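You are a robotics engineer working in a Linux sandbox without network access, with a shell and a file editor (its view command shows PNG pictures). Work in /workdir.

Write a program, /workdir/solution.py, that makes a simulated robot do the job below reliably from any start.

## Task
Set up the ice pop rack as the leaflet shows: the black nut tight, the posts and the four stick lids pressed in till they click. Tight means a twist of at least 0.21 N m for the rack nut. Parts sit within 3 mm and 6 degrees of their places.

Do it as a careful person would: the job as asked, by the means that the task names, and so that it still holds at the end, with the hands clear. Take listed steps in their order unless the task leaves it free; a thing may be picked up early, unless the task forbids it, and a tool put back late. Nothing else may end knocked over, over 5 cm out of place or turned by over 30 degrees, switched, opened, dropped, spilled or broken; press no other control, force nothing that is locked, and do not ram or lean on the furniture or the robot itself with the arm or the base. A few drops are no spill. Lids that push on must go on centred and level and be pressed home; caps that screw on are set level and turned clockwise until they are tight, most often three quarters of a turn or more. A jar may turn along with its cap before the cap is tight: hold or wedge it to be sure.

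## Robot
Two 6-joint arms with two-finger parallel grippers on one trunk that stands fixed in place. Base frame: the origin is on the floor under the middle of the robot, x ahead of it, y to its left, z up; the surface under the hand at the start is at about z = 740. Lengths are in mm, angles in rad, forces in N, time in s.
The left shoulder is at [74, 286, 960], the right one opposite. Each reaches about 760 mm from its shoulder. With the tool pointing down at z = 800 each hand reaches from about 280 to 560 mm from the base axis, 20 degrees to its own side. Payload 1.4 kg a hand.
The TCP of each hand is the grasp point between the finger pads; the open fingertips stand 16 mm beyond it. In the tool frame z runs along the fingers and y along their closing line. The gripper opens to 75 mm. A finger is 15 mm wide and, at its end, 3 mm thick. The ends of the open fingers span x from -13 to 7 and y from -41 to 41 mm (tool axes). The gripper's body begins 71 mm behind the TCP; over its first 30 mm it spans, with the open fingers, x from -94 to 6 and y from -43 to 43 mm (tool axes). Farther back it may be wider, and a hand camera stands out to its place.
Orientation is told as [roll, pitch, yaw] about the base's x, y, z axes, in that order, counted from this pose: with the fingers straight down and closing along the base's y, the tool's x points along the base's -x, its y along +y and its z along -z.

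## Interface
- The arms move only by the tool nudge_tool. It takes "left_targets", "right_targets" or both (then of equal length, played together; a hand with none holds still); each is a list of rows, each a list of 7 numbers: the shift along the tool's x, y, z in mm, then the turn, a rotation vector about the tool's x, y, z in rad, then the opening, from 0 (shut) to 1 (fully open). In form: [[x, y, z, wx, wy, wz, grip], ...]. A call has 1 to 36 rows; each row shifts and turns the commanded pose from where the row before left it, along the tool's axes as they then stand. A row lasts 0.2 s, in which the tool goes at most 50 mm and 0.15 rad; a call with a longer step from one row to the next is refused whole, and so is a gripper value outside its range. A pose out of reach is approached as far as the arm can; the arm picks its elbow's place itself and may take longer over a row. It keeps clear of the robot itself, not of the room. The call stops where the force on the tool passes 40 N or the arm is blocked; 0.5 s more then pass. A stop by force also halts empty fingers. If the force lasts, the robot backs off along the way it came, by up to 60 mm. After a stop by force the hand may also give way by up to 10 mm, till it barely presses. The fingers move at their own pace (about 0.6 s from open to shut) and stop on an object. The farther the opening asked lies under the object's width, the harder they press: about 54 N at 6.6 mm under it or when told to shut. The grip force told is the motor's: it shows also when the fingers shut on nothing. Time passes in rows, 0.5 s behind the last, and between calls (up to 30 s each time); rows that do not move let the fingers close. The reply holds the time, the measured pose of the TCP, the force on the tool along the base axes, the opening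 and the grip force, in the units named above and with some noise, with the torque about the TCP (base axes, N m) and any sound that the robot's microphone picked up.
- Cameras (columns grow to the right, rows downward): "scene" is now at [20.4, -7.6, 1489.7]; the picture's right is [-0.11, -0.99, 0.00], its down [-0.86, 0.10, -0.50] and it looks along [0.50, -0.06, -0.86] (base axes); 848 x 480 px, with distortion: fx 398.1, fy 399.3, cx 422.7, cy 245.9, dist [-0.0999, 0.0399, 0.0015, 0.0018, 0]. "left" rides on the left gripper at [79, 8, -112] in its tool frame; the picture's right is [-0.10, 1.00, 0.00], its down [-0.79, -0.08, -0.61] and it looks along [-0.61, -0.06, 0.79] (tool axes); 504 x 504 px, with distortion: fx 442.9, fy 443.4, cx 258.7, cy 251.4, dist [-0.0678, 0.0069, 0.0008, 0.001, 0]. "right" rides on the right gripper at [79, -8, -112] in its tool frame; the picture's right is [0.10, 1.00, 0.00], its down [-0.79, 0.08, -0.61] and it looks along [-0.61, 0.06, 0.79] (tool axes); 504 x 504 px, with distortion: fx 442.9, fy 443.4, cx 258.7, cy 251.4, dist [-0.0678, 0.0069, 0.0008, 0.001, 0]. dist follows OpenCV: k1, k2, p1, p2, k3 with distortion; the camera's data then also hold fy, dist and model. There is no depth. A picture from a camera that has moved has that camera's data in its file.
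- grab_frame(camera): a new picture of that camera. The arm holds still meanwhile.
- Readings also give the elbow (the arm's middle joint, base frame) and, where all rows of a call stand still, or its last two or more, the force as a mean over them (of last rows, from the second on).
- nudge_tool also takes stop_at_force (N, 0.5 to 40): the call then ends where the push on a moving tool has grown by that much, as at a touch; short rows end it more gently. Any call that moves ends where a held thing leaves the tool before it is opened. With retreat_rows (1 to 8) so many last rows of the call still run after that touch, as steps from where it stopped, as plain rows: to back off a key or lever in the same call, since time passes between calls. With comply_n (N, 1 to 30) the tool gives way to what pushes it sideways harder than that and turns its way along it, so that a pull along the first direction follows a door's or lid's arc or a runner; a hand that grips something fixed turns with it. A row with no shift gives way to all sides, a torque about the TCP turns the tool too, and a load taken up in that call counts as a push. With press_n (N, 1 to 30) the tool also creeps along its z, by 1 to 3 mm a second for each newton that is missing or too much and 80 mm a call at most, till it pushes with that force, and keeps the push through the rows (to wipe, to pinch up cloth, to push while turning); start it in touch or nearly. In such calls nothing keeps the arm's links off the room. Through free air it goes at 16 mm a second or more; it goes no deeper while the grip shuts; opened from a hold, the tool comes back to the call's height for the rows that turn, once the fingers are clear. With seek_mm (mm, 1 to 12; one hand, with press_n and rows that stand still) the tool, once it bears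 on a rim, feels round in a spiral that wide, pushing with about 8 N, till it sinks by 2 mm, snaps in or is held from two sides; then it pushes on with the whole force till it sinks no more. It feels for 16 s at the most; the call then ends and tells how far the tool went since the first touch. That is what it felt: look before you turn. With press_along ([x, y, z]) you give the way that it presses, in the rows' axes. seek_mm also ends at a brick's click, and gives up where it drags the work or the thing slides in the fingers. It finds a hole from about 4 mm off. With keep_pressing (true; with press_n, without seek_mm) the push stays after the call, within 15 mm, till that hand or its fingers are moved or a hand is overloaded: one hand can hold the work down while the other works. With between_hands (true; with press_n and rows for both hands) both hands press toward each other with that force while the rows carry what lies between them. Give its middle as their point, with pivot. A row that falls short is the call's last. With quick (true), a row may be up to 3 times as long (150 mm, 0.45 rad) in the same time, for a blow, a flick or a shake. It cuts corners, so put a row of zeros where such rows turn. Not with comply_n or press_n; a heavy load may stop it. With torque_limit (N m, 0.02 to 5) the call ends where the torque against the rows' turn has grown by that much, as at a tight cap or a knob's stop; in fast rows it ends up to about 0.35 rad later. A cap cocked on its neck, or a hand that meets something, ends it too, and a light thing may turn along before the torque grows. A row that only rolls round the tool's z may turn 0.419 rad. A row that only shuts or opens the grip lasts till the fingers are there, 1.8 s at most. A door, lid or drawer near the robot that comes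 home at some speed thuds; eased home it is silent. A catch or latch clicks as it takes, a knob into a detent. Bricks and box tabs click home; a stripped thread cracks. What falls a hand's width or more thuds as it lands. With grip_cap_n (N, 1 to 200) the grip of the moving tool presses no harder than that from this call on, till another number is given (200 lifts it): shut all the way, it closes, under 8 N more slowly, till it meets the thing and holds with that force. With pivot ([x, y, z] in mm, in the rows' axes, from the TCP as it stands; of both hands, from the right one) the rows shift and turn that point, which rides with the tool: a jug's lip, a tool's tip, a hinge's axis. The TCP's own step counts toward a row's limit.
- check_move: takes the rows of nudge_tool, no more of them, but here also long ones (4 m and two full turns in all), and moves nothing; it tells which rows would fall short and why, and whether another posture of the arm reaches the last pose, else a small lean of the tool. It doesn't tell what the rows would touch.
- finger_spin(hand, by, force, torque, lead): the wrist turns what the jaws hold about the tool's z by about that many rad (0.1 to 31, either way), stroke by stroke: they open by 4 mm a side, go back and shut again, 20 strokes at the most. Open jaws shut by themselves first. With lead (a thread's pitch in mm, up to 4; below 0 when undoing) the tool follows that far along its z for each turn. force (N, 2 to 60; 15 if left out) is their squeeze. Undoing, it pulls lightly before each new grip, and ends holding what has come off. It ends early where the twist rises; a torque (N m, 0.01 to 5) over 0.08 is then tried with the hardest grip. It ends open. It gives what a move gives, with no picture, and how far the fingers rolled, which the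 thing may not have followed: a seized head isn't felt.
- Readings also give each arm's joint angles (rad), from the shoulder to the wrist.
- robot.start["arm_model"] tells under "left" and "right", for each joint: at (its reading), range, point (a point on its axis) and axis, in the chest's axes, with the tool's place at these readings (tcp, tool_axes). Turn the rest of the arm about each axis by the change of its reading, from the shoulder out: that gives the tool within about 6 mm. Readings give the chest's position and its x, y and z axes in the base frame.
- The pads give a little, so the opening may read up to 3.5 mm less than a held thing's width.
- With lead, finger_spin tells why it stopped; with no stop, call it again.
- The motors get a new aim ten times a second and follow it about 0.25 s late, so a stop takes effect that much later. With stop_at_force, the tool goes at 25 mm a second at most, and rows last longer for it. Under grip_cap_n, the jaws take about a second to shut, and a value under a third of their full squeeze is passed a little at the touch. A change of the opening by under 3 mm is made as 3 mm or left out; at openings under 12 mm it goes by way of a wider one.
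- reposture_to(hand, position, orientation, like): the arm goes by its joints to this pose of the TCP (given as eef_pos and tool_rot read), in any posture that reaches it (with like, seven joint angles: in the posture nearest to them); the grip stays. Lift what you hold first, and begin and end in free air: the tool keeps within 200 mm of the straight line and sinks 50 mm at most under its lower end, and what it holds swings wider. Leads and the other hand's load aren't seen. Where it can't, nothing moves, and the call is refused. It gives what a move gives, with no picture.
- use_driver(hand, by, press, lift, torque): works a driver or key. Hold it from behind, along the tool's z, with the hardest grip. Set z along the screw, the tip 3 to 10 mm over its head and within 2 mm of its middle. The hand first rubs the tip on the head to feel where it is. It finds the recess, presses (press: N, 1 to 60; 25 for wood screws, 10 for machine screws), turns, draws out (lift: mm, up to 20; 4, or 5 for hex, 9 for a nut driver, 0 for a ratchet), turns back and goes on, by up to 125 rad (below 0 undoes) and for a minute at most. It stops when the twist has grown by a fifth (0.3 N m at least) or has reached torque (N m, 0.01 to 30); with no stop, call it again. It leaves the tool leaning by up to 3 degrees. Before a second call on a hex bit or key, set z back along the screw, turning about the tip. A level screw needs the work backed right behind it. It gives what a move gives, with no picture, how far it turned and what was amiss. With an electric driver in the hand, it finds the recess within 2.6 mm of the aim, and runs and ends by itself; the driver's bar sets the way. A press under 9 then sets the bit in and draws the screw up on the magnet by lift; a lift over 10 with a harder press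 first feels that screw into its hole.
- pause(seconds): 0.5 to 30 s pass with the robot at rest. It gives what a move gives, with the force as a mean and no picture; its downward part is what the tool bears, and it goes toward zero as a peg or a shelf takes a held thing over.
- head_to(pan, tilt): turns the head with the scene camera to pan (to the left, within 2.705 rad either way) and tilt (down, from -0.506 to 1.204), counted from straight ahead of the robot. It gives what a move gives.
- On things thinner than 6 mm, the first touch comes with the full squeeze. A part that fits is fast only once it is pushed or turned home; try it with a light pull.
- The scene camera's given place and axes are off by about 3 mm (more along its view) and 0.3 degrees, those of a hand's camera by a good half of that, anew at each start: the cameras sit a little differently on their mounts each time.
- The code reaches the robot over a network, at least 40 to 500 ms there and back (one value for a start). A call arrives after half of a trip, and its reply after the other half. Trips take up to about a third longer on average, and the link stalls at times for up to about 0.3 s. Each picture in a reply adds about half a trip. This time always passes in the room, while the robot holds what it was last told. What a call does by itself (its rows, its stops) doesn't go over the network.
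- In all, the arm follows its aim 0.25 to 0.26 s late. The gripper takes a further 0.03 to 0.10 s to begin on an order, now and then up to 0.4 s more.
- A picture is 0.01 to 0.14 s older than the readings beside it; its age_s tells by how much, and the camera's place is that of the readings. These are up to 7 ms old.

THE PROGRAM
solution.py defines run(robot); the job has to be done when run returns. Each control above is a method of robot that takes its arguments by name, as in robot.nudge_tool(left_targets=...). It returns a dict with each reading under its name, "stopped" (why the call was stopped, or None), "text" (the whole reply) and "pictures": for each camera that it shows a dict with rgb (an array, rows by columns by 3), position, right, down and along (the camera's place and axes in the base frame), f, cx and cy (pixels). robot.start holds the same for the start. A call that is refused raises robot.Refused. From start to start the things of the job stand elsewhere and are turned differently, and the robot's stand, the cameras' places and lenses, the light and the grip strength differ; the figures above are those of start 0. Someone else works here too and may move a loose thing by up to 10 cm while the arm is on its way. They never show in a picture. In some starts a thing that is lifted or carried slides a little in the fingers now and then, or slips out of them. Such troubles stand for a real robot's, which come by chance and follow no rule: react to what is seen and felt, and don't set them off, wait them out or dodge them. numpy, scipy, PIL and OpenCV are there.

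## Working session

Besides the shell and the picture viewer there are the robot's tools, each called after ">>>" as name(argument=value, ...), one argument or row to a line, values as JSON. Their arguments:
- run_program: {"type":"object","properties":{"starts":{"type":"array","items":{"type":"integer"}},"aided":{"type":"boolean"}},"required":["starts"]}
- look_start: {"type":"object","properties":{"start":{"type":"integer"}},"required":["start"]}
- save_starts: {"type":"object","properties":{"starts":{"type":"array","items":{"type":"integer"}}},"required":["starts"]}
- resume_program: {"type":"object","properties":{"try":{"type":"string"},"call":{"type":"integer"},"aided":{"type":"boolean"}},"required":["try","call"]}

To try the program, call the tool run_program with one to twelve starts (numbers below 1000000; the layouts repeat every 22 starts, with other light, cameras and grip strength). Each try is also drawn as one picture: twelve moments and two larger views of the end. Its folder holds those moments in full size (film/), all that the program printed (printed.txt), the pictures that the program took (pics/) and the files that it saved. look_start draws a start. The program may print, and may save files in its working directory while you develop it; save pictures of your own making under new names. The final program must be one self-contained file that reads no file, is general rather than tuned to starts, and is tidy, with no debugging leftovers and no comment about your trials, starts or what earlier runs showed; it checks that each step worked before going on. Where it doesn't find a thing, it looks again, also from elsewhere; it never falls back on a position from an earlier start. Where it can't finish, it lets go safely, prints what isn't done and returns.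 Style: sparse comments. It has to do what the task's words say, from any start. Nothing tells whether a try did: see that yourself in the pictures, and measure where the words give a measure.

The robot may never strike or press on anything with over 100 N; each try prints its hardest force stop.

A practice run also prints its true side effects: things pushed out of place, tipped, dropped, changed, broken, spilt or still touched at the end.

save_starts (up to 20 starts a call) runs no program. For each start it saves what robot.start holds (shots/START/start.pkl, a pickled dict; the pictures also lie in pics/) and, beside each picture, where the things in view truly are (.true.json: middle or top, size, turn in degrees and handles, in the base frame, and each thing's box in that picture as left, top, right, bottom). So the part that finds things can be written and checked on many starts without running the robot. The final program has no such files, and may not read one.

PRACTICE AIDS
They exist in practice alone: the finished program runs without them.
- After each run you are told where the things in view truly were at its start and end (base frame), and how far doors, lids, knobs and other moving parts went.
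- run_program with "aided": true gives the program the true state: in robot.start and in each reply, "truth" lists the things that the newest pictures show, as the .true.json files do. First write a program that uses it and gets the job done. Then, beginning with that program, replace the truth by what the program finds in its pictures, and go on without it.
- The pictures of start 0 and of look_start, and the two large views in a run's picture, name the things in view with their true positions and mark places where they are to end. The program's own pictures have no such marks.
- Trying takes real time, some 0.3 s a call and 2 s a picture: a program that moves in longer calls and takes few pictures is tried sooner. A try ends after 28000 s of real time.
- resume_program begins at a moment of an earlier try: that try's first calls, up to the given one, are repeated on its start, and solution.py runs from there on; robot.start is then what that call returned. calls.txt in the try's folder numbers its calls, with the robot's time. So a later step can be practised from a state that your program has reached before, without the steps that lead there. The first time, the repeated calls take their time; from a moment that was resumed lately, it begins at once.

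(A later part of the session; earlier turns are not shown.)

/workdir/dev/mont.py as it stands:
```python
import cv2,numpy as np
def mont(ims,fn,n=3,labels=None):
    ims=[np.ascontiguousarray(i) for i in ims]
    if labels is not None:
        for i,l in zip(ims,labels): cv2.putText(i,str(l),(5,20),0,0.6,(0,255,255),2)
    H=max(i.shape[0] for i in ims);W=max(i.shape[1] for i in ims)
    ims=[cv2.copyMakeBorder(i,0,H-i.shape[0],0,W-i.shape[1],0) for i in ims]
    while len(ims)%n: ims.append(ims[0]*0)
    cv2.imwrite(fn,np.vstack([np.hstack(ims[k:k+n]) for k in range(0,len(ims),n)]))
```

View /workdir/dev/a.png

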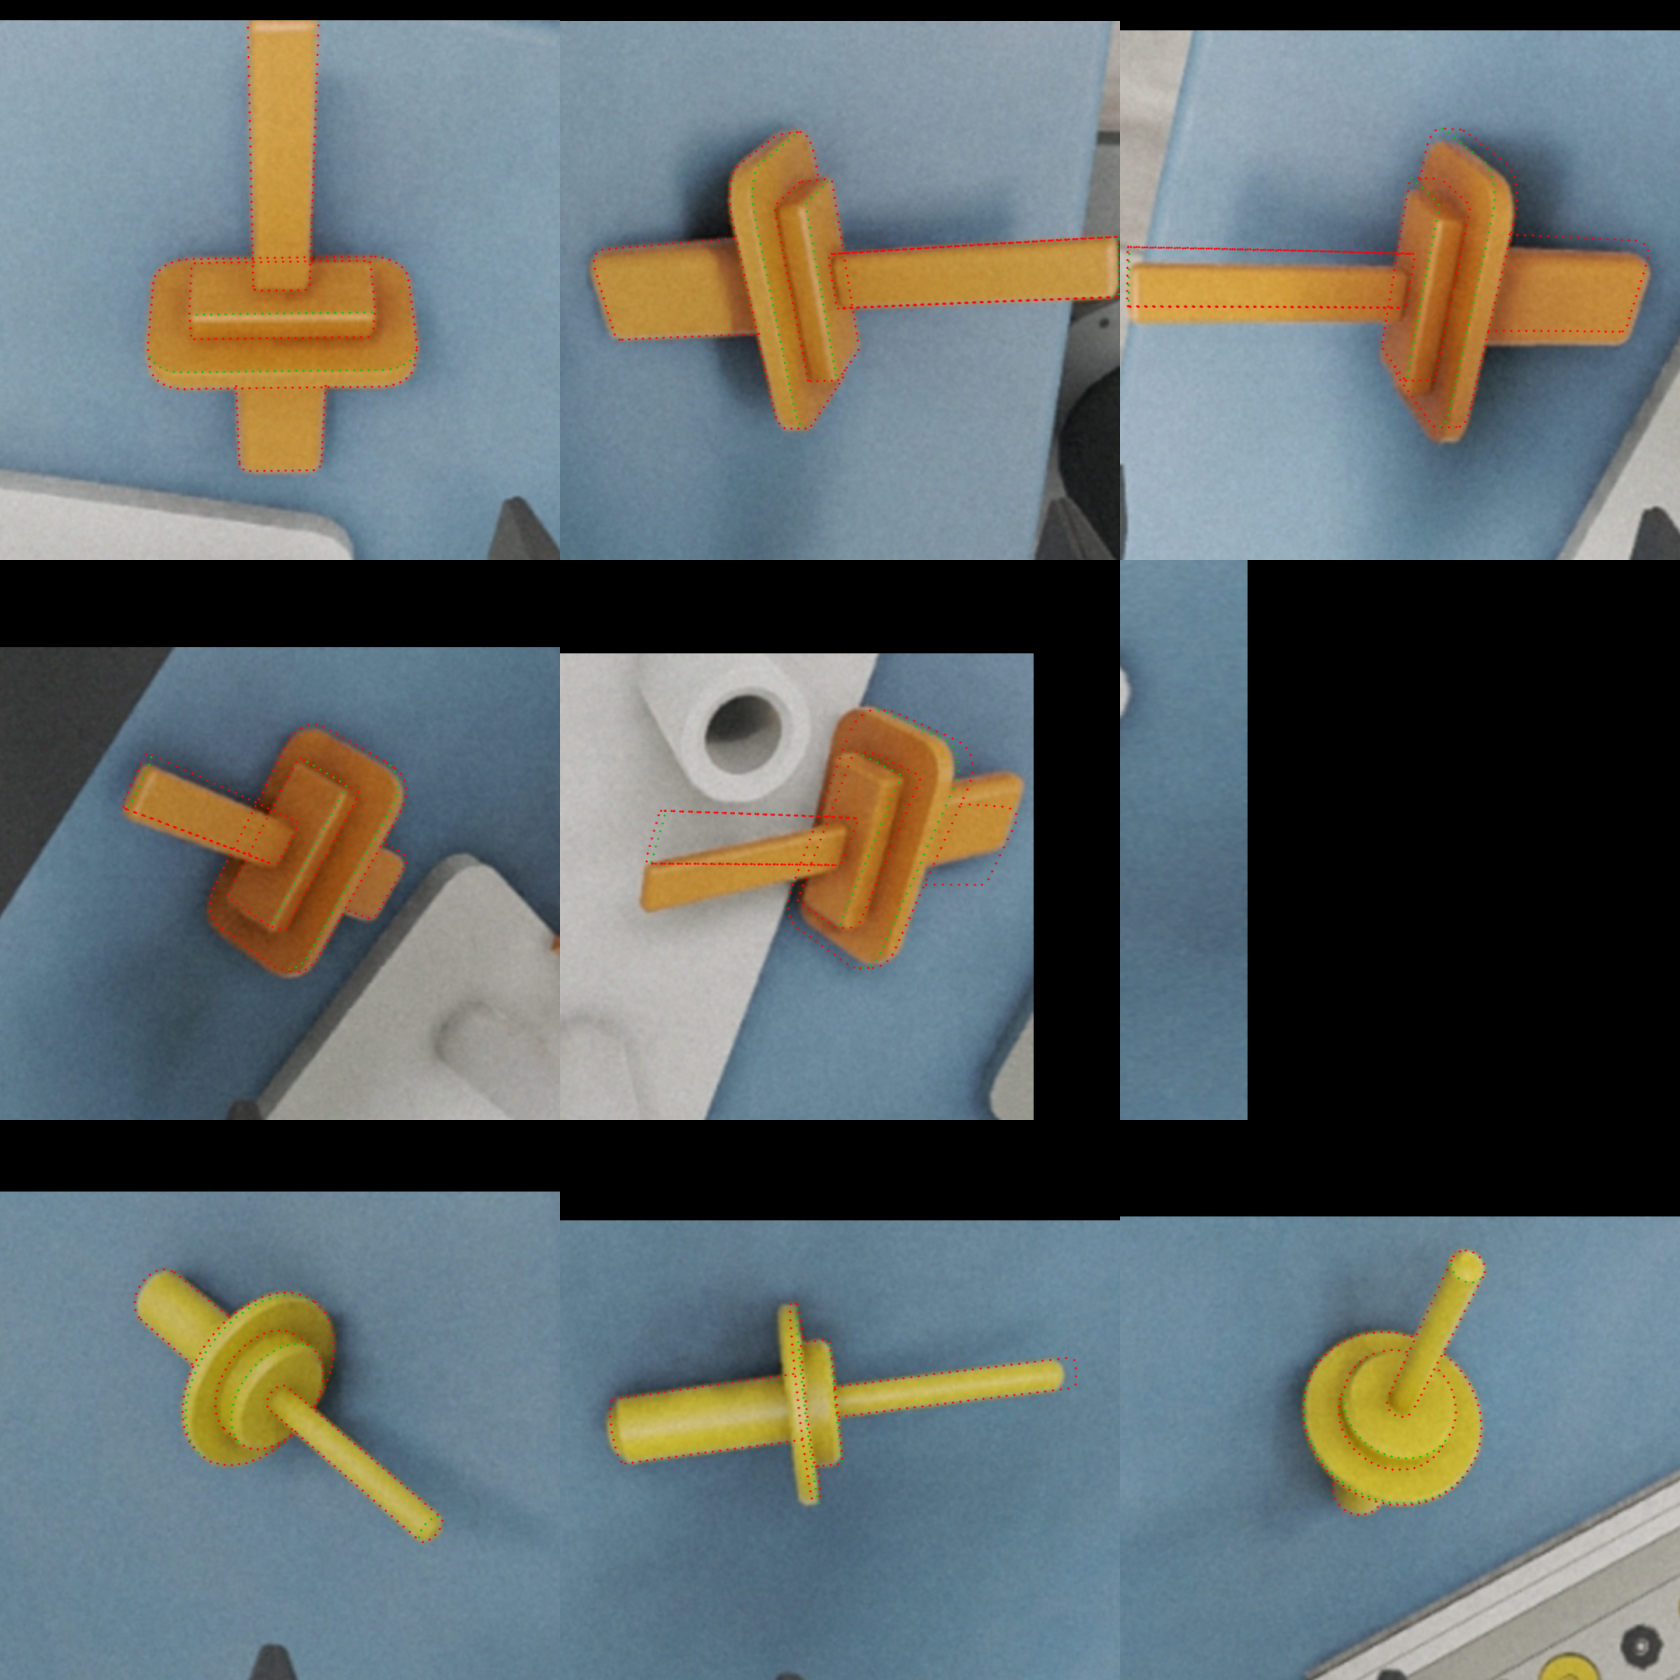

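```bash
cd /workdir; ls -la . dev runs shots | head -120
```

```text
.:
total 40
drwxr-xr-x  7 agent agent 4096 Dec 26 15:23 .
drwxr-xr-x 22 root  root  4096 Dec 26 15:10 ..
drwxr-xr-x  2 agent agent 4096 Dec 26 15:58 dev
drwxr-xr-x  2 agent agent 4096 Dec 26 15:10 pics
drwxr-xr-x  9 agent agent 4096 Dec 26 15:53 runs
drwxr-xr-x 22 agent agent 4096 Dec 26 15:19 shots
-rw-r--r--  1 agent agent 7999 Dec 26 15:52 solution.py
drwxr-xr-x  3 agent agent 4096 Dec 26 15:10 start0

dev:
total 300356
drwxr-xr-x 2 agent agent     4096 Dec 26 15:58 .
drwxr-xr-x 7 agent agent     4096 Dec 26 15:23 ..
-rw-r--r-- 1 agent agent 44927108 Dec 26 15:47 C006_start0.pkl
-rw-r--r-- 1 agent agent 44929103 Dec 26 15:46 C006_start1.pkl
-rw-r--r-- 1 agent agent 97617434 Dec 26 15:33 L0.pkl
-rw-r--r-- 1 agent agent 97622138 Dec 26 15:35 L1.pkl
-rw-r--r-- 1 agent agent  2391817 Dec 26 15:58 a.png
-rw-r--r-- 1 agent agent  2995575 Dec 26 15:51 a0.png
-rw-r--r-- 1 agent agent  2713702 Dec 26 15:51 a1.png
-rw-r--r-- 1 agent agent  1892341 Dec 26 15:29 a2.png
-rw-r--r-- 1 agent agent      670 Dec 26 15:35 armfit.py
-rw-r--r-- 1 agent agent     2558 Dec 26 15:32 ba.py
-rw-r--r-- 1 agent agent     2993 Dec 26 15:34 ba2.py
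-rw-r--r-- 1 agent agent     1544 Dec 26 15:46 cal2.py
-rw-r--r-- 1 agent agent     1156 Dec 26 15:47 cal3.py
-rw-r--r-- 1 agent agent     2810 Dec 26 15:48 cal4.py
-rw-r--r-- 1 agent agent      569 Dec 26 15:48 cal5.py
-rw-r--r-- 1 agent agent   229245 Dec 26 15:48 caldata.pkl
-rw-r--r-- 1 agent agent     1098 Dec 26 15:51 calfix.py
-rw-r--r-- 1 agent agent     1375 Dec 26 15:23 exp1.py
-rw-r--r-- 1 agent agent     2048 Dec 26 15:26 exp2.py
-rw-r--r-- 1 agent agent     1288 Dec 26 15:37 exp3.py
-rw-r--r-- 1 agent agent     1276 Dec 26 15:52 exp4.py
-rw-r--r-- 1 agent agent     1176 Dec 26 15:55 g1.py
-rw-r--r-- 1 agent agent     1818 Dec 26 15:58 g2.py
-rw-r--r-- 1 agent agent     2917 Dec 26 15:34 geo.py
-rw-r--r-- 1 agent agent     2433 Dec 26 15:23 kin.py
-rw-r--r-- 1 agent agent     1110 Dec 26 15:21 kin0.py
-rw-r--r-- 1 agent agent  2336876 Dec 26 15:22 m0.png
-rw-r--r-- 1 agent agent  2414221 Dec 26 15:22 m12.png
-rw-r--r-- 1 agent agent  2341638 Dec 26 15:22 m16.png
-rw-r--r-- 1 agent agent  2478910 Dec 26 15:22 m4.png
-rw-r--r-- 1 agent agent  2530328 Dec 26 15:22 m8.png
-rw-r--r-- 1 agent agent      103 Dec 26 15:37 mk.sh
-rw-r--r-- 1 agent agent      486 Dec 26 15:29 mont.py
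-rw-r--r-- 1 agent agent     5098 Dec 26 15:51 mot0.py
-rw-r--r-- 1 agent agent      311 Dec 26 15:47 o0.txt
-rw-r--r-- 1 agent agent      311 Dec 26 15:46 o1.txt
-rw-r--r-- 1 agent agent     6723 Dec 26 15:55 t.py
-rw-r--r-- 1 agent agent     4665 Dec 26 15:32 vis0.py

runs:
total 36
drwxr-xr-x 9 agent agent 4096 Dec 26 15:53 .
drwxr-xr-x 7 agent agent 4096 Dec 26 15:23 ..
drwxr-xr-x 3 agent agent 4096 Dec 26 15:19 002_start1
drwxr-xr-x 4 agent agent 4096 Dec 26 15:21 003_start0
drwxr-xr-x 4 agent agent 4096 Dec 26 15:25 004_start0
drwxr-xr-x 4 agent agent 4096 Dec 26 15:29 005_start0
drwxr-xr-x 4 agent agent 4096 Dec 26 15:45 006_start0
drwxr-xr-x 4 agent agent 4096 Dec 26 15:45 006_start1
drwxr-xr-x 4 agent agent 4096 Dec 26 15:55 007_start0

shots:
total 88
drwxr-xr-x 22 agent agent 4096 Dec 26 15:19 .
drwxr-xr-x  7 agent agent 4096 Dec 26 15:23 ..
drwxr-xr-x  3 agent agent 4096 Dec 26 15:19 0
drwxr-xr-x  3 agent agent 4096 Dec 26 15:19 1
drwxr-xr-x  3 agent agent 4096 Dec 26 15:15 10
drwxr-xr-x  3 agent agent 4096 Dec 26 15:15 11
drwxr-xr-x  3 agent agent 4096 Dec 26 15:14 12
drwxr-xr-x  3 agent agent 4096 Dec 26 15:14 13
drwxr-xr-x  3 agent agent 4096 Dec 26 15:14 14
drwxr-xr-x  3 agent agent 4096 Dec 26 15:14 15
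drwxr-xr-x  3 agent agent 4096 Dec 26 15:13 16
drwxr-xr-x  3 agent agent 4096 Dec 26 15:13 17
drwxr-xr-x  3 agent agent 4096 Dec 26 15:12 18
drwxr-xr-x  3 agent agent 4096 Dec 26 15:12 19
drwxr-xr-x  3 agent agent 4096 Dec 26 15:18 2
drwxr-xr-x  3 agent agent 4096 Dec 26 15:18 3
drwxr-xr-x  3 agent agent 4096 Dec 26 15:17 4
drwxr-xr-x  3 agent agent 4096 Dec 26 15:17 5
drwxr-xr-x  3 agent agent 4096 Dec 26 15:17 6
drwxr-xr-x  3 agent agent 4096 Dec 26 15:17 7
drwxr-xr-x  3 agent agent 4096 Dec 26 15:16 8
drwxr-xr-x  3 agent agent 4096 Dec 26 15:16 9
```

```bash
cd /workdir; cat dev/kin.py; cat dev/mot0.py; cat dev/mk.sh
```

```text
import numpy as np
from scipy.spatial.transform import Rotation as Rot
DOWN=np.diag([-1.,1,-1])
LO=np.array([-2.583,-1.535,0.035,-1.535,0.035,-2.059]); HI=np.array([3.019,2.059,3.054,1.535,3.106,2.059])
SIDE={'left':1.0,'right':-1.0}
def rv(v): return Rot.from_rotvec(np.asarray(v,float)).as_matrix()
def rx(a): c,s=np.cos(a),np.sin(a); return np.array([[1,0,0],[0,c,-s],[0,s,c]])
def ry(a): c,s=np.cos(a),np.sin(a); return np.array([[c,0,s],[0,1,0],[-s,0,c]])
def rz(a): c,s=np.cos(a),np.sin(a); return np.array([[c,-s,0],[s,c,0],[0,0,1]])
def from_rpy(rpy): return Rot.from_euler('xyz',rpy).as_matrix()@DOWN
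def to_rpy(R): return Rot.from_matrix(R@DOWN).as_euler('xyz')
def fk(hand,q):
    s=SIDE[hand]
    R=rz(-s*q[0]); p=np.array([60,300*s,960.])+R@[20,0,0]
    R=R@ry(q[1]); p=p+R@[0,0,264]
    R=R@ry(q[2]-np.pi/2); p=p+R@[245,0,60]
    R=R@ry(q[3]-np.pi/2); p=p+R@[0,0,-74]
    R=R@rx(s*(q[4]-np.pi/2))@rz(s*q[5])
    return p+R@[-44,0,-166.3],R@DOWN
def ik(hand,p,R):
    s=SIDE[hand]
    w=p+R@[-44,0,-166.3]-[60,300*s,960]
    az=np.arctan2(w[1],w[0])
    M=rz(-az)@R@DOWN
    b=np.arcsin(np.clip(-M[1,2],-1,1)); a=np.arctan2(M[0,2],M[2,2]); c=np.arctan2(M[1,0],M[1,1])
    x=np.hypot(w[0],w[1])-20+74*np.sin(a); z=w[2]+74*np.cos(a)
    l1,l2=264,np.hypot(245,60); d=np.hypot(x,z)
    ce=(d*d-l1*l1-l2*l2)/(2*l1*l2)
    if abs(ce)>1: return None
    e=np.arccos(ce)
    q2=np.arctan2(x,z)-np.arctan2(l2*np.sin(e),l1+l2*ce)
    q3=e+np.arctan2(60,245)
    return np.array([-s*az,q2,q3,(a+2*np.pi-q2-q3)%(2*np.pi)-np.pi,np.pi/2+s*b,s*c])
def margin(q):
    return -1 if q is None else min((q-LO).min(),(HI-q).min())
if __name__=='__main__':
    import pickle
    np.set_printoptions(precision=3,suppress=True,linewidth=150)
    for s in range(4):
        d=pickle.load(open(f'/workdir/shots/{s}/start.pkl','rb'))
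        for h in SIDE:
            q=np.delete(d[h+'_joint angles'],2); p,R=fk(h,q)
            print(p-d[h+'_eef_pos'],to_rpy(R)-d[h+'_tool_rot'],ik(h,p,R)-q)
    rng=np.random.default_rng(0)
    for i in range(5):
        q=rng.uniform([-1,-.5,.5,-1.5,.3,-2],[1,1.2,2.5,1.5,2.8,2]); print(ik('left',*fk('left',q))-q,ik('right',*fk('right',q))-q)
    for z in [760,850,900,950,1000]:
      for pitch in [0,-.3,-.6,-.9,-1.2,-1.57,.3,.6,.9]:
        ok=[x for x in range(0,900,10) if margin(ik('left',np.array([60.+x,300,z]),from_rpy([0,pitch,0])))>0.03]
        print(z,pitch,(min(ok),max(ok)) if ok else None)
import pickle
def T(R=np.eye(3),p=(0,0,0)):
    M=np.eye(4);M[:3,:3]=R;M[:3,3]=p;return M
def inv(M): return T(M[:3,:3].T,-M[:3,:3].T@M[:3,3])
def ap(M,P): return np.asarray(P)@M[:3,:3].T+M[:3,3]
def log3(R): return Rot.from_matrix(R).as_rotvec()
def FK(h,q): return T(*fk(h,q)[::-1])
def IK(h,M): return ik(h,M[:3,3],M[:3,:3])
GP=np.array([[x,y,z] for y in(-43,43) for x,z in((7,16),(-13,16),(-94,-71),(6,-71),(100,-95),(100,-135),(-94,-160),(-80,-260),(0,-260))])
class Dev:
    def __init__(s,robot): s.rb=robot;s.r=robot.start;s.g={'left':1.,'right':1.};s.log=[]
    def pose(s,h): return T(from_rpy(s.r[h+'_tool_rot']),s.r[h+'_eef_pos'])
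    def q(s,h): return np.delete(s.r[h+'_joint angles'],2)
    def nudge(s,h,rows,**k):
        s.r=s.rb.nudge_tool(**{h+'_targets':[[float(v) for v in r] for r in rows]},**k)
        if s.r['stopped']: print('STOP',s.r['stopped'])
        return s.r
    def follow(s,h,Ms,**k):
        rows=[];A=s.pose(h)
        for B in Ms:
            X=inv(A)@B;rows.append([*X[:3,3],*log3(X[:3,:3]),s.g[h]]);A=B
        for i in range(0,len(rows),36): s.nudge(h,rows[i:i+36],**k)
    def line(s,h,B,step=30,**k):
        A=s.pose(h);w=log3(A[:3,:3].T@B[:3,:3]);d=B[:3,3]-A[:3,3]
        n=max(1,int(np.ceil(max(np.linalg.norm(d)/step,np.linalg.norm(w)/.12))))
        s.follow(h,[T(A[:3,:3]@rv(w*t),A[:3,3]+d*t) for t in np.arange(1,n+1)/n],**k)
    def jpath(s,h,qa,qb):
        n=max(2,int(np.abs(qb-qa).max()/.1))
        while True:
            Ms=[FK(h,qa+(qb-qa)*t) for t in np.arange(n+1)/n]
            if all(np.linalg.norm((X:=inv(a)@b)[:3,3])<42 and np.linalg.norm(log3(X[:3,:3]))<.135 for a,b in zip(Ms,Ms[1:])): return Ms[1:]
            n+=2
    def joint(s,h,q): s.follow(h,s.jpath(h,s.q(h),q))
    def grip(s,h,g,**k): s.g[h]=g;s.nudge(h,[[0,0,0,0,0,0,g]],**k)
    def shot(s,h,tag='',**k):
        r=s.rb.grab_frame(camera=h)
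        s.log.append(dict(tag=tag,hand=h,r={a:b for a,b in s.r.items() if a not in('pictures','truth')},q=s.r[h+'_joint angles'],pic=r['pictures'][h],truth=r.get('truth'),**k))
        return r
    def save(s): pickle.dump(s.log,open('log.pkl','wb'))
    def say(s,h,tag=''):
        r=s.r;print(tag,r['time'],r[h+'_eef_pos'],r[h+'_tool_rot'],'F',r[h+'_ft_force'],'Tq',r[h+'_torque'],'w',r[h+'_grip_width'],r[h+'_grasp_force'],{k:v for k,v in r.items() if not k.startswith(('left','right','chest','head','time','text','pict','truth')) and v})
PARK={'left':np.array([-.9,-.2,2.,1.3,1.57,0]),'right':np.array([-.9,-.2,2.,1.3,1.57,0])}
np.set_printoptions(precision=2,suppress=True,linewidth=170)
def chain(h,q):
    s=SIDE[h];P=[];A=[]
    p=np.array([60,300*s,960.]);P.append(p);A.append(np.array([0,0,-s]))
    R=rz(-s*q[0]);p=p+R@[20,0,0];P.append(p);A.append(R[:,1])
    R=R@ry(q[1]);p=p+R@[0,0,264];P.append(p);A.append(R[:,1])
    R=R@ry(q[2]-np.pi/2);p=p+R@[245,0,60];P.append(p);A.append(R[:,1])
    R=R@ry(q[3]-np.pi/2);p=p+R@[0,0,-74];P.append(p);A.append(s*R[:,0])
    R=R@rx(s*(q[4]-np.pi/2));P.append(p);A.append(s*R[:,2]);R=R@rz(s*q[5])
    return T(R@DOWN,p+R@[-44,0,-166.3]),np.array(P),np.array(A)
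def grav(h,q):
    M,P,A=chain(h,q)
    ms=[(1,(P[1]+P[2])/2,1.2),(2,(P[2]+P[3])/2,1.0),(3,(P[3]+P[4])/2,.45),(4,P[4],.4),(5,ap(M,[-35,0,-100]),.8)]
    return np.array([sum(np.cross(c-P[j],[0,0,-9.81*m])@A[j] for k,c,m in ms if k>=j) for j in range(6)])/1000
def delta(x): return T(rv(x[3:6]),x[:3])
def true_tool(p,h,q):
    B=T(p=[60,300*SIDE[h],960])
    return B@delta(p['base'])@inv(B)@FK(h,q+p['off']+np.array(p['sag'])*grav(h,q))
def to_read(p,h,M):
    X=M
    for i in range(4): X=X@inv(true_tool(p,h,IK(h,X)))@M
    return X
def lookat(h,target,dirn,dist,a=(-.4,0,.92)):
    from scipy.optimize import least_squares
    dirn=np.array(dirn,float)/np.linalg.norm(dirn);a=np.array(a)/np.linalg.norm(a)
    def f(q):
        M=FK(h,q);c=ap(M,[79,0,-112]);v=M[:3,:3]@a
        return np.r_[c+v*dist-target,(v-dirn)*60,q[5]*3]
    s=least_squares(f,[.2,.3,1.7,.6,1.57,0],bounds=(LO+.06,HI-.06));return s.x
CAL={(0, 'left'): {'off': [-0.0172, -0.00674, -0.00186, 0.07255, -0.0566, 0.01981], 'cam': [-0.51548, 1.48877, -2.11838, -0.00012, 0.0015, 0.00131], 'sag': [-0.0, 0.00094, -0.00021, 0.01029, 0.01488, 0.00105], 'base': [16.3535, 2.60273, -7.45845, 0.00236, -0.00875, 0.00191]}, (0, 'right'): {'off': [-0.00374, 0.00524, -0.01565, -0.0606, -0.00674, -0.07057], 'cam': [0.55807, -0.85387, -1.51865, -0.00085, 0.00129, 0.00048], 'sag': [-0.0, 0.00042, 0.00521, 0.00618, 0.01789, -0.00029], 'base': [-10.97287, 2.55906, 2.65473, 0.00113, -0.01243, -0.00042]}, (1, 'left'): {'off': [0.00789, 0.00547, -0.00119, -0.01464, 0.02856, -0.01501], 'cam': [0.17336, 0.62066, -1.74375, -0.00262, -8e-05, 0.00019], 'sag': [0.0, 0.00064, 0.001, 0.01091, 0.02042, -0.00715], 'base': [-3.02315, -1.66827, -0.4334, -0.00194, -0.01412, -0.00088]}, (1, 'right'): {'off': [-0.00044, 0.00752, 0.00911, -0.04748, 0.00887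, 0.00641], 'cam': [-0.19998, 0.77198, 0.50702, 0.00646, -0.00216, -0.00152], 'sag': [-0.0, 0.00096, 0.00018, 0.01052, 0.02129, 0.00921], 'base': [-8.98638, 2.38624, 1.82456, 0.0034, -0.02164, -5e-05]}}
cd /workdir; sed '/^if __name__/,$d' dev/kin.py > solution.py; cat dev/mot0.py $1 >> solution.py; date
```

```bash
cd /workdir; cat dev/vis0.py; cat dev/geo.py; cat dev/calfix.py; cat dev/g1.py
```

```text
import numpy as np, cv2
from scipy import ndimage
from kin import *
np.set_printoptions(precision=2,suppress=True,linewidth=170)
def T(R=np.eye(3),p=(0,0,0)):
    M=np.eye(4);M[:3,:3]=R;M[:3,3]=p;return M
def inv(M): return T(M[:3,:3].T,-M[:3,:3].T@M[:3,3])
def ap(M,P): return np.asarray(P)@M[:3,:3].T+M[:3,3]
def ring(a,b,r,n=8):
    t=(np.arange(n)+0.5)/n*np.pi/2 if min(a,b)-r<1e-6 and abs(a-b)<1e-6 else np.linspace(0,np.pi/2,n)
    q=np.c_[a-r+r*np.cos(t),b-r+r*np.sin(t)]
    return np.vstack([q,q[::-1]*[-1,1],-q,q[::-1]*[1,-1]])
class Solid:
    def __init__(s,z0,z1,sec0,sec1=None,at=(0,0),hole=False):
        f=lambda c:(c,c,c) if np.isscalar(c) else c
        sec1=sec0 if sec1 is None else sec1
        lo,hi=ring(*f(sec0))+at,ring(*f(sec1))+at
        s.hole=hole;n=len(lo);s.n=n
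        s.lo=np.c_[lo,np.full(n,z0)];s.hi=np.c_[hi,np.full(n,z1)]
        N=np.cross(np.roll(s.lo,-1,0)-s.lo+np.roll(s.hi,-1,0)-s.hi,s.hi-s.lo);N/=np.linalg.norm(N,axis=1)[:,None]+1e-12
        s.N=np.vstack([N,[0,0,-1],[0,0,1]]);s.d=np.r_[(N*s.lo).sum(1),-z0,z1]
        s.V=np.vstack([s.lo,s.hi])
    def edges(s,c):
        front=s.N@c>s.d;n=s.n;i=np.arange(n);j=(i+1)%n;side=front[:n];E=[]
        if s.hole:
            for k,o in ((n,0),(n+1,n)):
                if front[k]: E.append(np.c_[i+o,j+o,np.full(n,2)])
        else:
            for k,o in ((n,0),(n+1,n)):
                m=side|front[k];E.append(np.c_[i+o,j+o,side&front[k]][m])
            m=side!=np.roll(side,1);E.append(np.c_[i,i+n,0*i][m])
        return np.vstack(E) if E else np.zeros((0,3),int)
    def blocks(s,P,c,eps=0.3):
        h=P@s.N.T-s.d+eps;g=(c-P)@s.N.T
        t=-h/np.where(np.abs(g)<1e-9,1e-9,g)
        return np.maximum(np.where(g<0,t,0).max(1),0)<np.minimum(np.where(g>=0,t,1).min(1),1)
def samples(model,c,f,step=4):
    out=[]
    for k,s in enumerate(model):
        E=s.edges(c)
        if not len(E): continue
        A,B=s.V[E[:,0]],s.V[E[:,1]]
        u,v=A-c,B-c
        L=f*np.linalg.norm(np.cross(u,v),axis=1)/(np.linalg.norm(u,axis=1)*np.linalg.norm(v,axis=1))
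        cum=np.r_[0,np.cumsum(L)];pos=np.arange(step/2,cum[-1],step)
        e=np.searchsorted(cum,pos)-1;t=(pos-cum[e])/L[e]
        P=A[e]+(B-A)[e]*t[:,None];ok=np.ones(len(P),bool)
        for o in model:
            if o is not s and not o.hole: ok&=~o.blocks(P,c,0.02 if s.hole else 0.3)
        out.append(np.c_[np.full(len(e),k),E[e],t][ok])
    return np.vstack(out)
def points(model,S):
    V=np.array([s.V for s in model]);k,a,b=S[:,:3].astype(int).T
    A,B=V[k,a],V[k,b];D=B-A
    return A+D*S[:,4:5],D/(np.linalg.norm(D,axis=1)[:,None]+1e-9)
def proj(pic,Pc):
    k1,k2,p1,p2,_=pic['dist'];z=np.maximum(Pc[...,2],1)
    x=np.clip(Pc[...,0]/z,-1.5,1.5);y=np.clip(Pc[...,1]/z,-1.5,1.5);r=x*x+y*y;g=1+r*(k1+k2*r)
    return np.stack([pic['f']*(x*g+2*p1*x*y+p2*(r+2*x*x))+pic['cx'],pic['fy']*(y*g+p1*(r+2*y*y)+2*p2*x*y)+pic['cy']],-1)
def campose(pic):
    R=np.c_[pic['right'],pic['down'],pic['along']];u,_,v=np.linalg.svd(R);return T(u@v,pic['position'])
def delta(x): return T(rv(x[3:6]),x[:3])
def search(img,uv,nrm,rng):
    s=np.arange(-rng-1,rng+1.01,0.5);tan=nrm[:,::-1]*[-1,1];prof=0
    for o in (-1,0,1):
        Q=(uv[:,None]+nrm[:,None]*s[None,:,None]+o*tan[:,None]).astype(np.float32)
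        prof=prof+cv2.remap(img,Q[...,0],Q[...,1],cv2.INTER_LINEAR,borderMode=cv2.BORDER_REPLICATE)/3
    g=np.linalg.norm(prof[:,4:]-prof[:,:-4],axis=2);s=s[2:-2]
    pk=(g[:,1:-1]>=g[:,:-2])&(g[:,1:-1]>g[:,2:])
    sc=np.where(pk,np.minimum(g[:,1:-1],30)+0.1*g[:,1:-1],0)*np.exp(-0.5*(s[1:-1]/(0.7*rng))**2)
    i=sc.argmax(1)+1;r=np.arange(len(uv));a,b,c=g[r,i-1],g[r,i],g[r,i+1]
    return s[i]+0.25*(a-c)/np.minimum(a-2*b+c,-1e-6),np.where(sc.max(1)>0,b,0)
FING={'right':[(0,504),(0,402),(70,290),(136,182),(150,186),(150,300),(128,400),(252,398),(252,452),(358,454),(358,220),(368,200),(382,202),(504,372),(504,504)],
      'left':[(504,504),(504,392),(384,174),(368,176),(372,250),(398,382),(268,390),(268,444),(162,446),(162,210),(150,192),(136,198),(0,366),(0,504)]}
def fmask(h):
    m=np.zeros((504,504),np.uint8);cv2.fillPoly(m,[np.array(FING[h])],1);return cv2.dilate(m,np.ones((9,9)))>0
def draw(pic,C,objs,scale=2,img=None):
    im=cv2.resize(pic['rgb'][...,::-1],None,fx=scale,fy=scale,interpolation=cv2.INTER_CUBIC) if img is None else img
    for model,M in objs:
        X=inv(C)@M;S=samples(model,inv(X)[:3,3],pic['f'],3);P,_=points(model,S);Pc=ap(X,P)
        for (u,v),k,z in zip(proj(pic,Pc),S[:,3],Pc[:,2]):
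            if z>20: cv2.circle(im,(int(((u+.5)*scale-.5)*4),int(((v+.5)*scale-.5)*4)),3,[(0,0,255),(0,200,0),(255,0,255)][int(k)],-1,cv2.LINE_AA,2)
    return im
from vis0 import *
G=dict(bt=8,br=12,pr=9,pz=90,sr=4,sx=140,so=12,si=6,sz=22,
 ph=5,pe=5,plr=8,rx=48,rr=17.5,fx=96,fa=12.5,fb=20.5,
 mt=8,mr=12,lt=8,lr=12,tx=40,ty=55,tyo=0,to=11,ti=7,
 hx=40,hy=90,ho=19,hi=15,hz=30,kx=40,ky=5,ka=14,kb=23,kia=10,kib=19,
 qr=9,qz0=12,qz1=81,qt=4,qb=6)
def models(g):
    S=Solid;M={}
    M['base']=[S(0,g['bt'],(165,55,g['br'])),S(g['bt'],g['pz'],g['pr']),S(g['pz'],106,g['sr'])]+[s for x in(-1,1) for s in (S(g['bt'],g['sz'],g['so'],at=(x*g['sx'],0)),S(g['bt'],g['sz'],g['si'],at=(x*g['sx'],0),hole=True))]
    M['plate']=[S(0,5,(156,28,g['plr'])),S(0,5,g['ph'],hole=True)]+[s for x in(-1,1) for s in (S(0,5,g['pe'],at=(x*g['sx'],0),hole=True),S(0,5,g['rr'],at=(x*g['rx'],0),hole=True),S(0,5,(g['fa'],g['fb'],.3),at=(x*g['fx'],0),hole=True))]
    M['lboard']=[S(0,g['lt'],(75,95,g['lr']))]+[s for x in(-1,1) for y in(-1,1) for s in (S(g['lt'],66,g['to'],at=(x*g['tx'],y*g['ty']+g['tyo'])),S(g['lt'],66,g['ti'],at=(x*g['tx'],y*g['ty']+g['tyo']),hole=True))]
    M['mboard']=[S(0,g['mt'],(80,125,g['mr']))]+[s for x in(-1,1) for s in (S(g['mt'],g['hz'],g['ho'],at=(x*g['hx'],g['hy'])),S(g['mt'],g['hz'],g['hi'],at=(x*g['hx'],g['hy']),hole=True),S(g['mt'],g['hz'],(g['ka'],g['kb'],.3),at=(x*g['kx'],g['ky'])),S(g['mt'],g['hz'],(g['kia'],g['kib'],.3),at=(x*g['kx'],g['ky']),hole=True))]
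    M['post']=[S(g['qz0'],g['qz1'],g['qr']),S(g['qz1'],88,g['qt'])]
    return M
D=np.radians
POSE0=[('base',T(rz(D(-90)),(420,-100,740))),('plate',T(rz(D(-105)),(564,-135,754))),('lboard',T(rz(D(-90)),(425,-415,740))),('mboard',T(rz(D(-90)),(425,215,740))),('post',T(p=(345,265,749))),('post',T(p=(345,215,749)))]
G.update(rx=52,fx=102,fa=12.5,fb=20.5,tx=36,ty=50,hy=85,ky=0,
 mr0=12,mr1=16.5,mz=77,mi=14, na0=8,nb0=16,nr0=3,na1=12,nb1=20,nr2=4,nia=9,nib=17,
 nutr=14.3,nuth=4,
 rh=6,z3=20,z2=16,z1=9,rp=13.5,rs=3.5,
 fha=3.5,fhb=9,fhr=1.5,ffr=6,fpa=8.5,fpb=16.5,fpr=2,fsa=2,fsb=5,y3=20,y2=16,y1=9)
_m=models
def models(g):
    M=_m(g);S=Solid
    M['rmold']=[S(0,g['mz'],g['mr0'],g['mr1']),S(g['mz'],88,20),S(g['mz'],88,g['mi'],hole=True)]
    M['fmold']=[S(0,g['mz'],(g['na0'],g['nb0'],g['nr0']),(g['na1'],g['nb1'],g['nr0'])),S(g['mz'],88,(15,23,g['nr2'])),S(g['mz'],88,(g['nia'],g['nib'],1),hole=True)]
    M['nut']=[S(0,22,g['nutr']),S(0,22,g['nuth'],hole=True)]
    M['rlid']=[S(g['z3'],50,g['rh']),S(g['z2'],g['z3'],21),S(g['z1'],g['z2'],g['rp']),S(-50,g['z1'],g['rs'])]
    M['flid']=[S(g['y3'],50,(g['fha'],g['fhb'],g['fhr'])),S(g['y2'],g['y3'],(16,25,g['ffr'])),S(g['y1'],g['y2'],(g['fpa'],g['fpb'],g['fpr'])),S(-50,g['y1'],(g['fsa'],g['fsb'],1))]
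    return M
POSE0+=[('rmold',T(p=(316,114,740))),('rmold',T(p=(506,364,740))),('fmold',T(rz(D(-115)),(623,93,740))),('nut',T(p=(300,-69,740))),
 ('flid',T(rz(D(10))@ry(D(107)),(268,-371,758))),('flid',T(rz(D(90))@ry(D(115)),(403,-340,766))),('rlid',T(rz(D(-15))@ry(D(110)),(596,-332,763))),('rlid',T(rz(D(-125))@ry(D(110)),(514,-555,763)))]
CAL={(0, 'left'): {'off': [-0.0172, -0.00674, -0.00186, 0.07255, -0.0566, 0.01981], 'cam': [-0.51548, 1.48877, -2.11838, -0.00012, 0.0015, 0.00131], 'sag': [-0.0, 0.00094, -0.00021, 0.01029, 0.01488, 0.00105], 'base': [16.3535, 2.60273, -7.45845, 0.00236, -0.00875, 0.00191]}, (0, 'right'): {'off': [-0.00374, 0.00524, -0.01565, -0.0606, -0.00674, -0.07057], 'cam': [0.55807, -0.85387, -1.51865, -0.00085, 0.00129, 0.00048], 'sag': [-0.0, 0.00042, 0.00521, 0.00618, 0.01789, -0.00029], 'base': [-10.97287, 2.55906, 2.65473, 0.00113, -0.01243, -0.00042]}, (1, 'left'): {'off': [0.00789, 0.00547, -0.00119, -0.01464, 0.02856, -0.01501], 'cam': [0.17336, 0.62066, -1.74375, -0.00262, -8e-05, 0.00019], 'sag': [0.0, 0.00064, 0.001, 0.01091, 0.02042, -0.00715], 'base': [-3.02315, -1.66827, -0.4334, -0.00194, -0.01412, -0.00088]}, (1, 'right'): {'off': [-0.00044, 0.00752, 0.00911, -0.04748, 0.00887, 0.00641], 'cam': [-0.19998, 0.77198, 0.50702, 0.00646, -0.00216, -0.00152], 'sag': [-0.0, 0.00096, 0.00018, 0.01052, 0.02129, 0.00921], 'base': [-8.98638, 2.38624, 1.82456, 0.0034, -0.02164, -5e-05]}}
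from t import *
from vis0 import proj,campose
from mont import *
L=pickle.load(open('../runs/007_start0/log.pkl','rb'))
def cam(l,s=0):
    h=l['hand'];q=np.delete(l['q'],2);p=CAL[s,h]
    return true_tool(p,h,q)@inv(FK(h,q))@campose(l['pic'])@delta(p['cam'])
def rect(l,axis,val,s=2.2):
    M=inv(cam(l))@true_tool(CAL[0,'right'],'right',l['qr'])
    u,z=np.meshgrid(np.arange(-130,130,1/s),np.arange(-290,30,1/s))
    P=np.stack([u,u*0+val,z] if axis=='y' else [u*0+val,u,z],-1)
    uv=proj(l['pic'],ap(M,P)).astype(np.float32)
    im=cv2.remap(l['pic']['rgb'][...,::-1],uv[...,0],uv[...,1],cv2.INTER_CUBIC)
    im=(255*(im/255.)**.6).astype(np.uint8)
    for a in range(-120,130,20): cv2.line(im,(int((a+130)*s),0),(int((a+130)*s),999),(0,0,255) if a==0 else (0,200,0),1);cv2.putText(im,str(a),(int((a+130)*s),12),0,.35,(255,0,0))
    for a in range(-280,30,20): cv2.line(im,(0,int((a+290)*s)),(999,int((a+290)*s)),(0,0,255) if a==0 else (0,200,0),1);cv2.putText(im,str(a),(0,int((a+290)*s)),0,.35,(255,0,0))
    return im
if __name__=='__main__':
    mont([rect(L[2],'y',40),rect(L[2],'y',0),rect(L[3],'x',-44),rect(L[4],'x',0),rect(L[5],'x',0),rect(L[0],'y',0)],'a.png')
```

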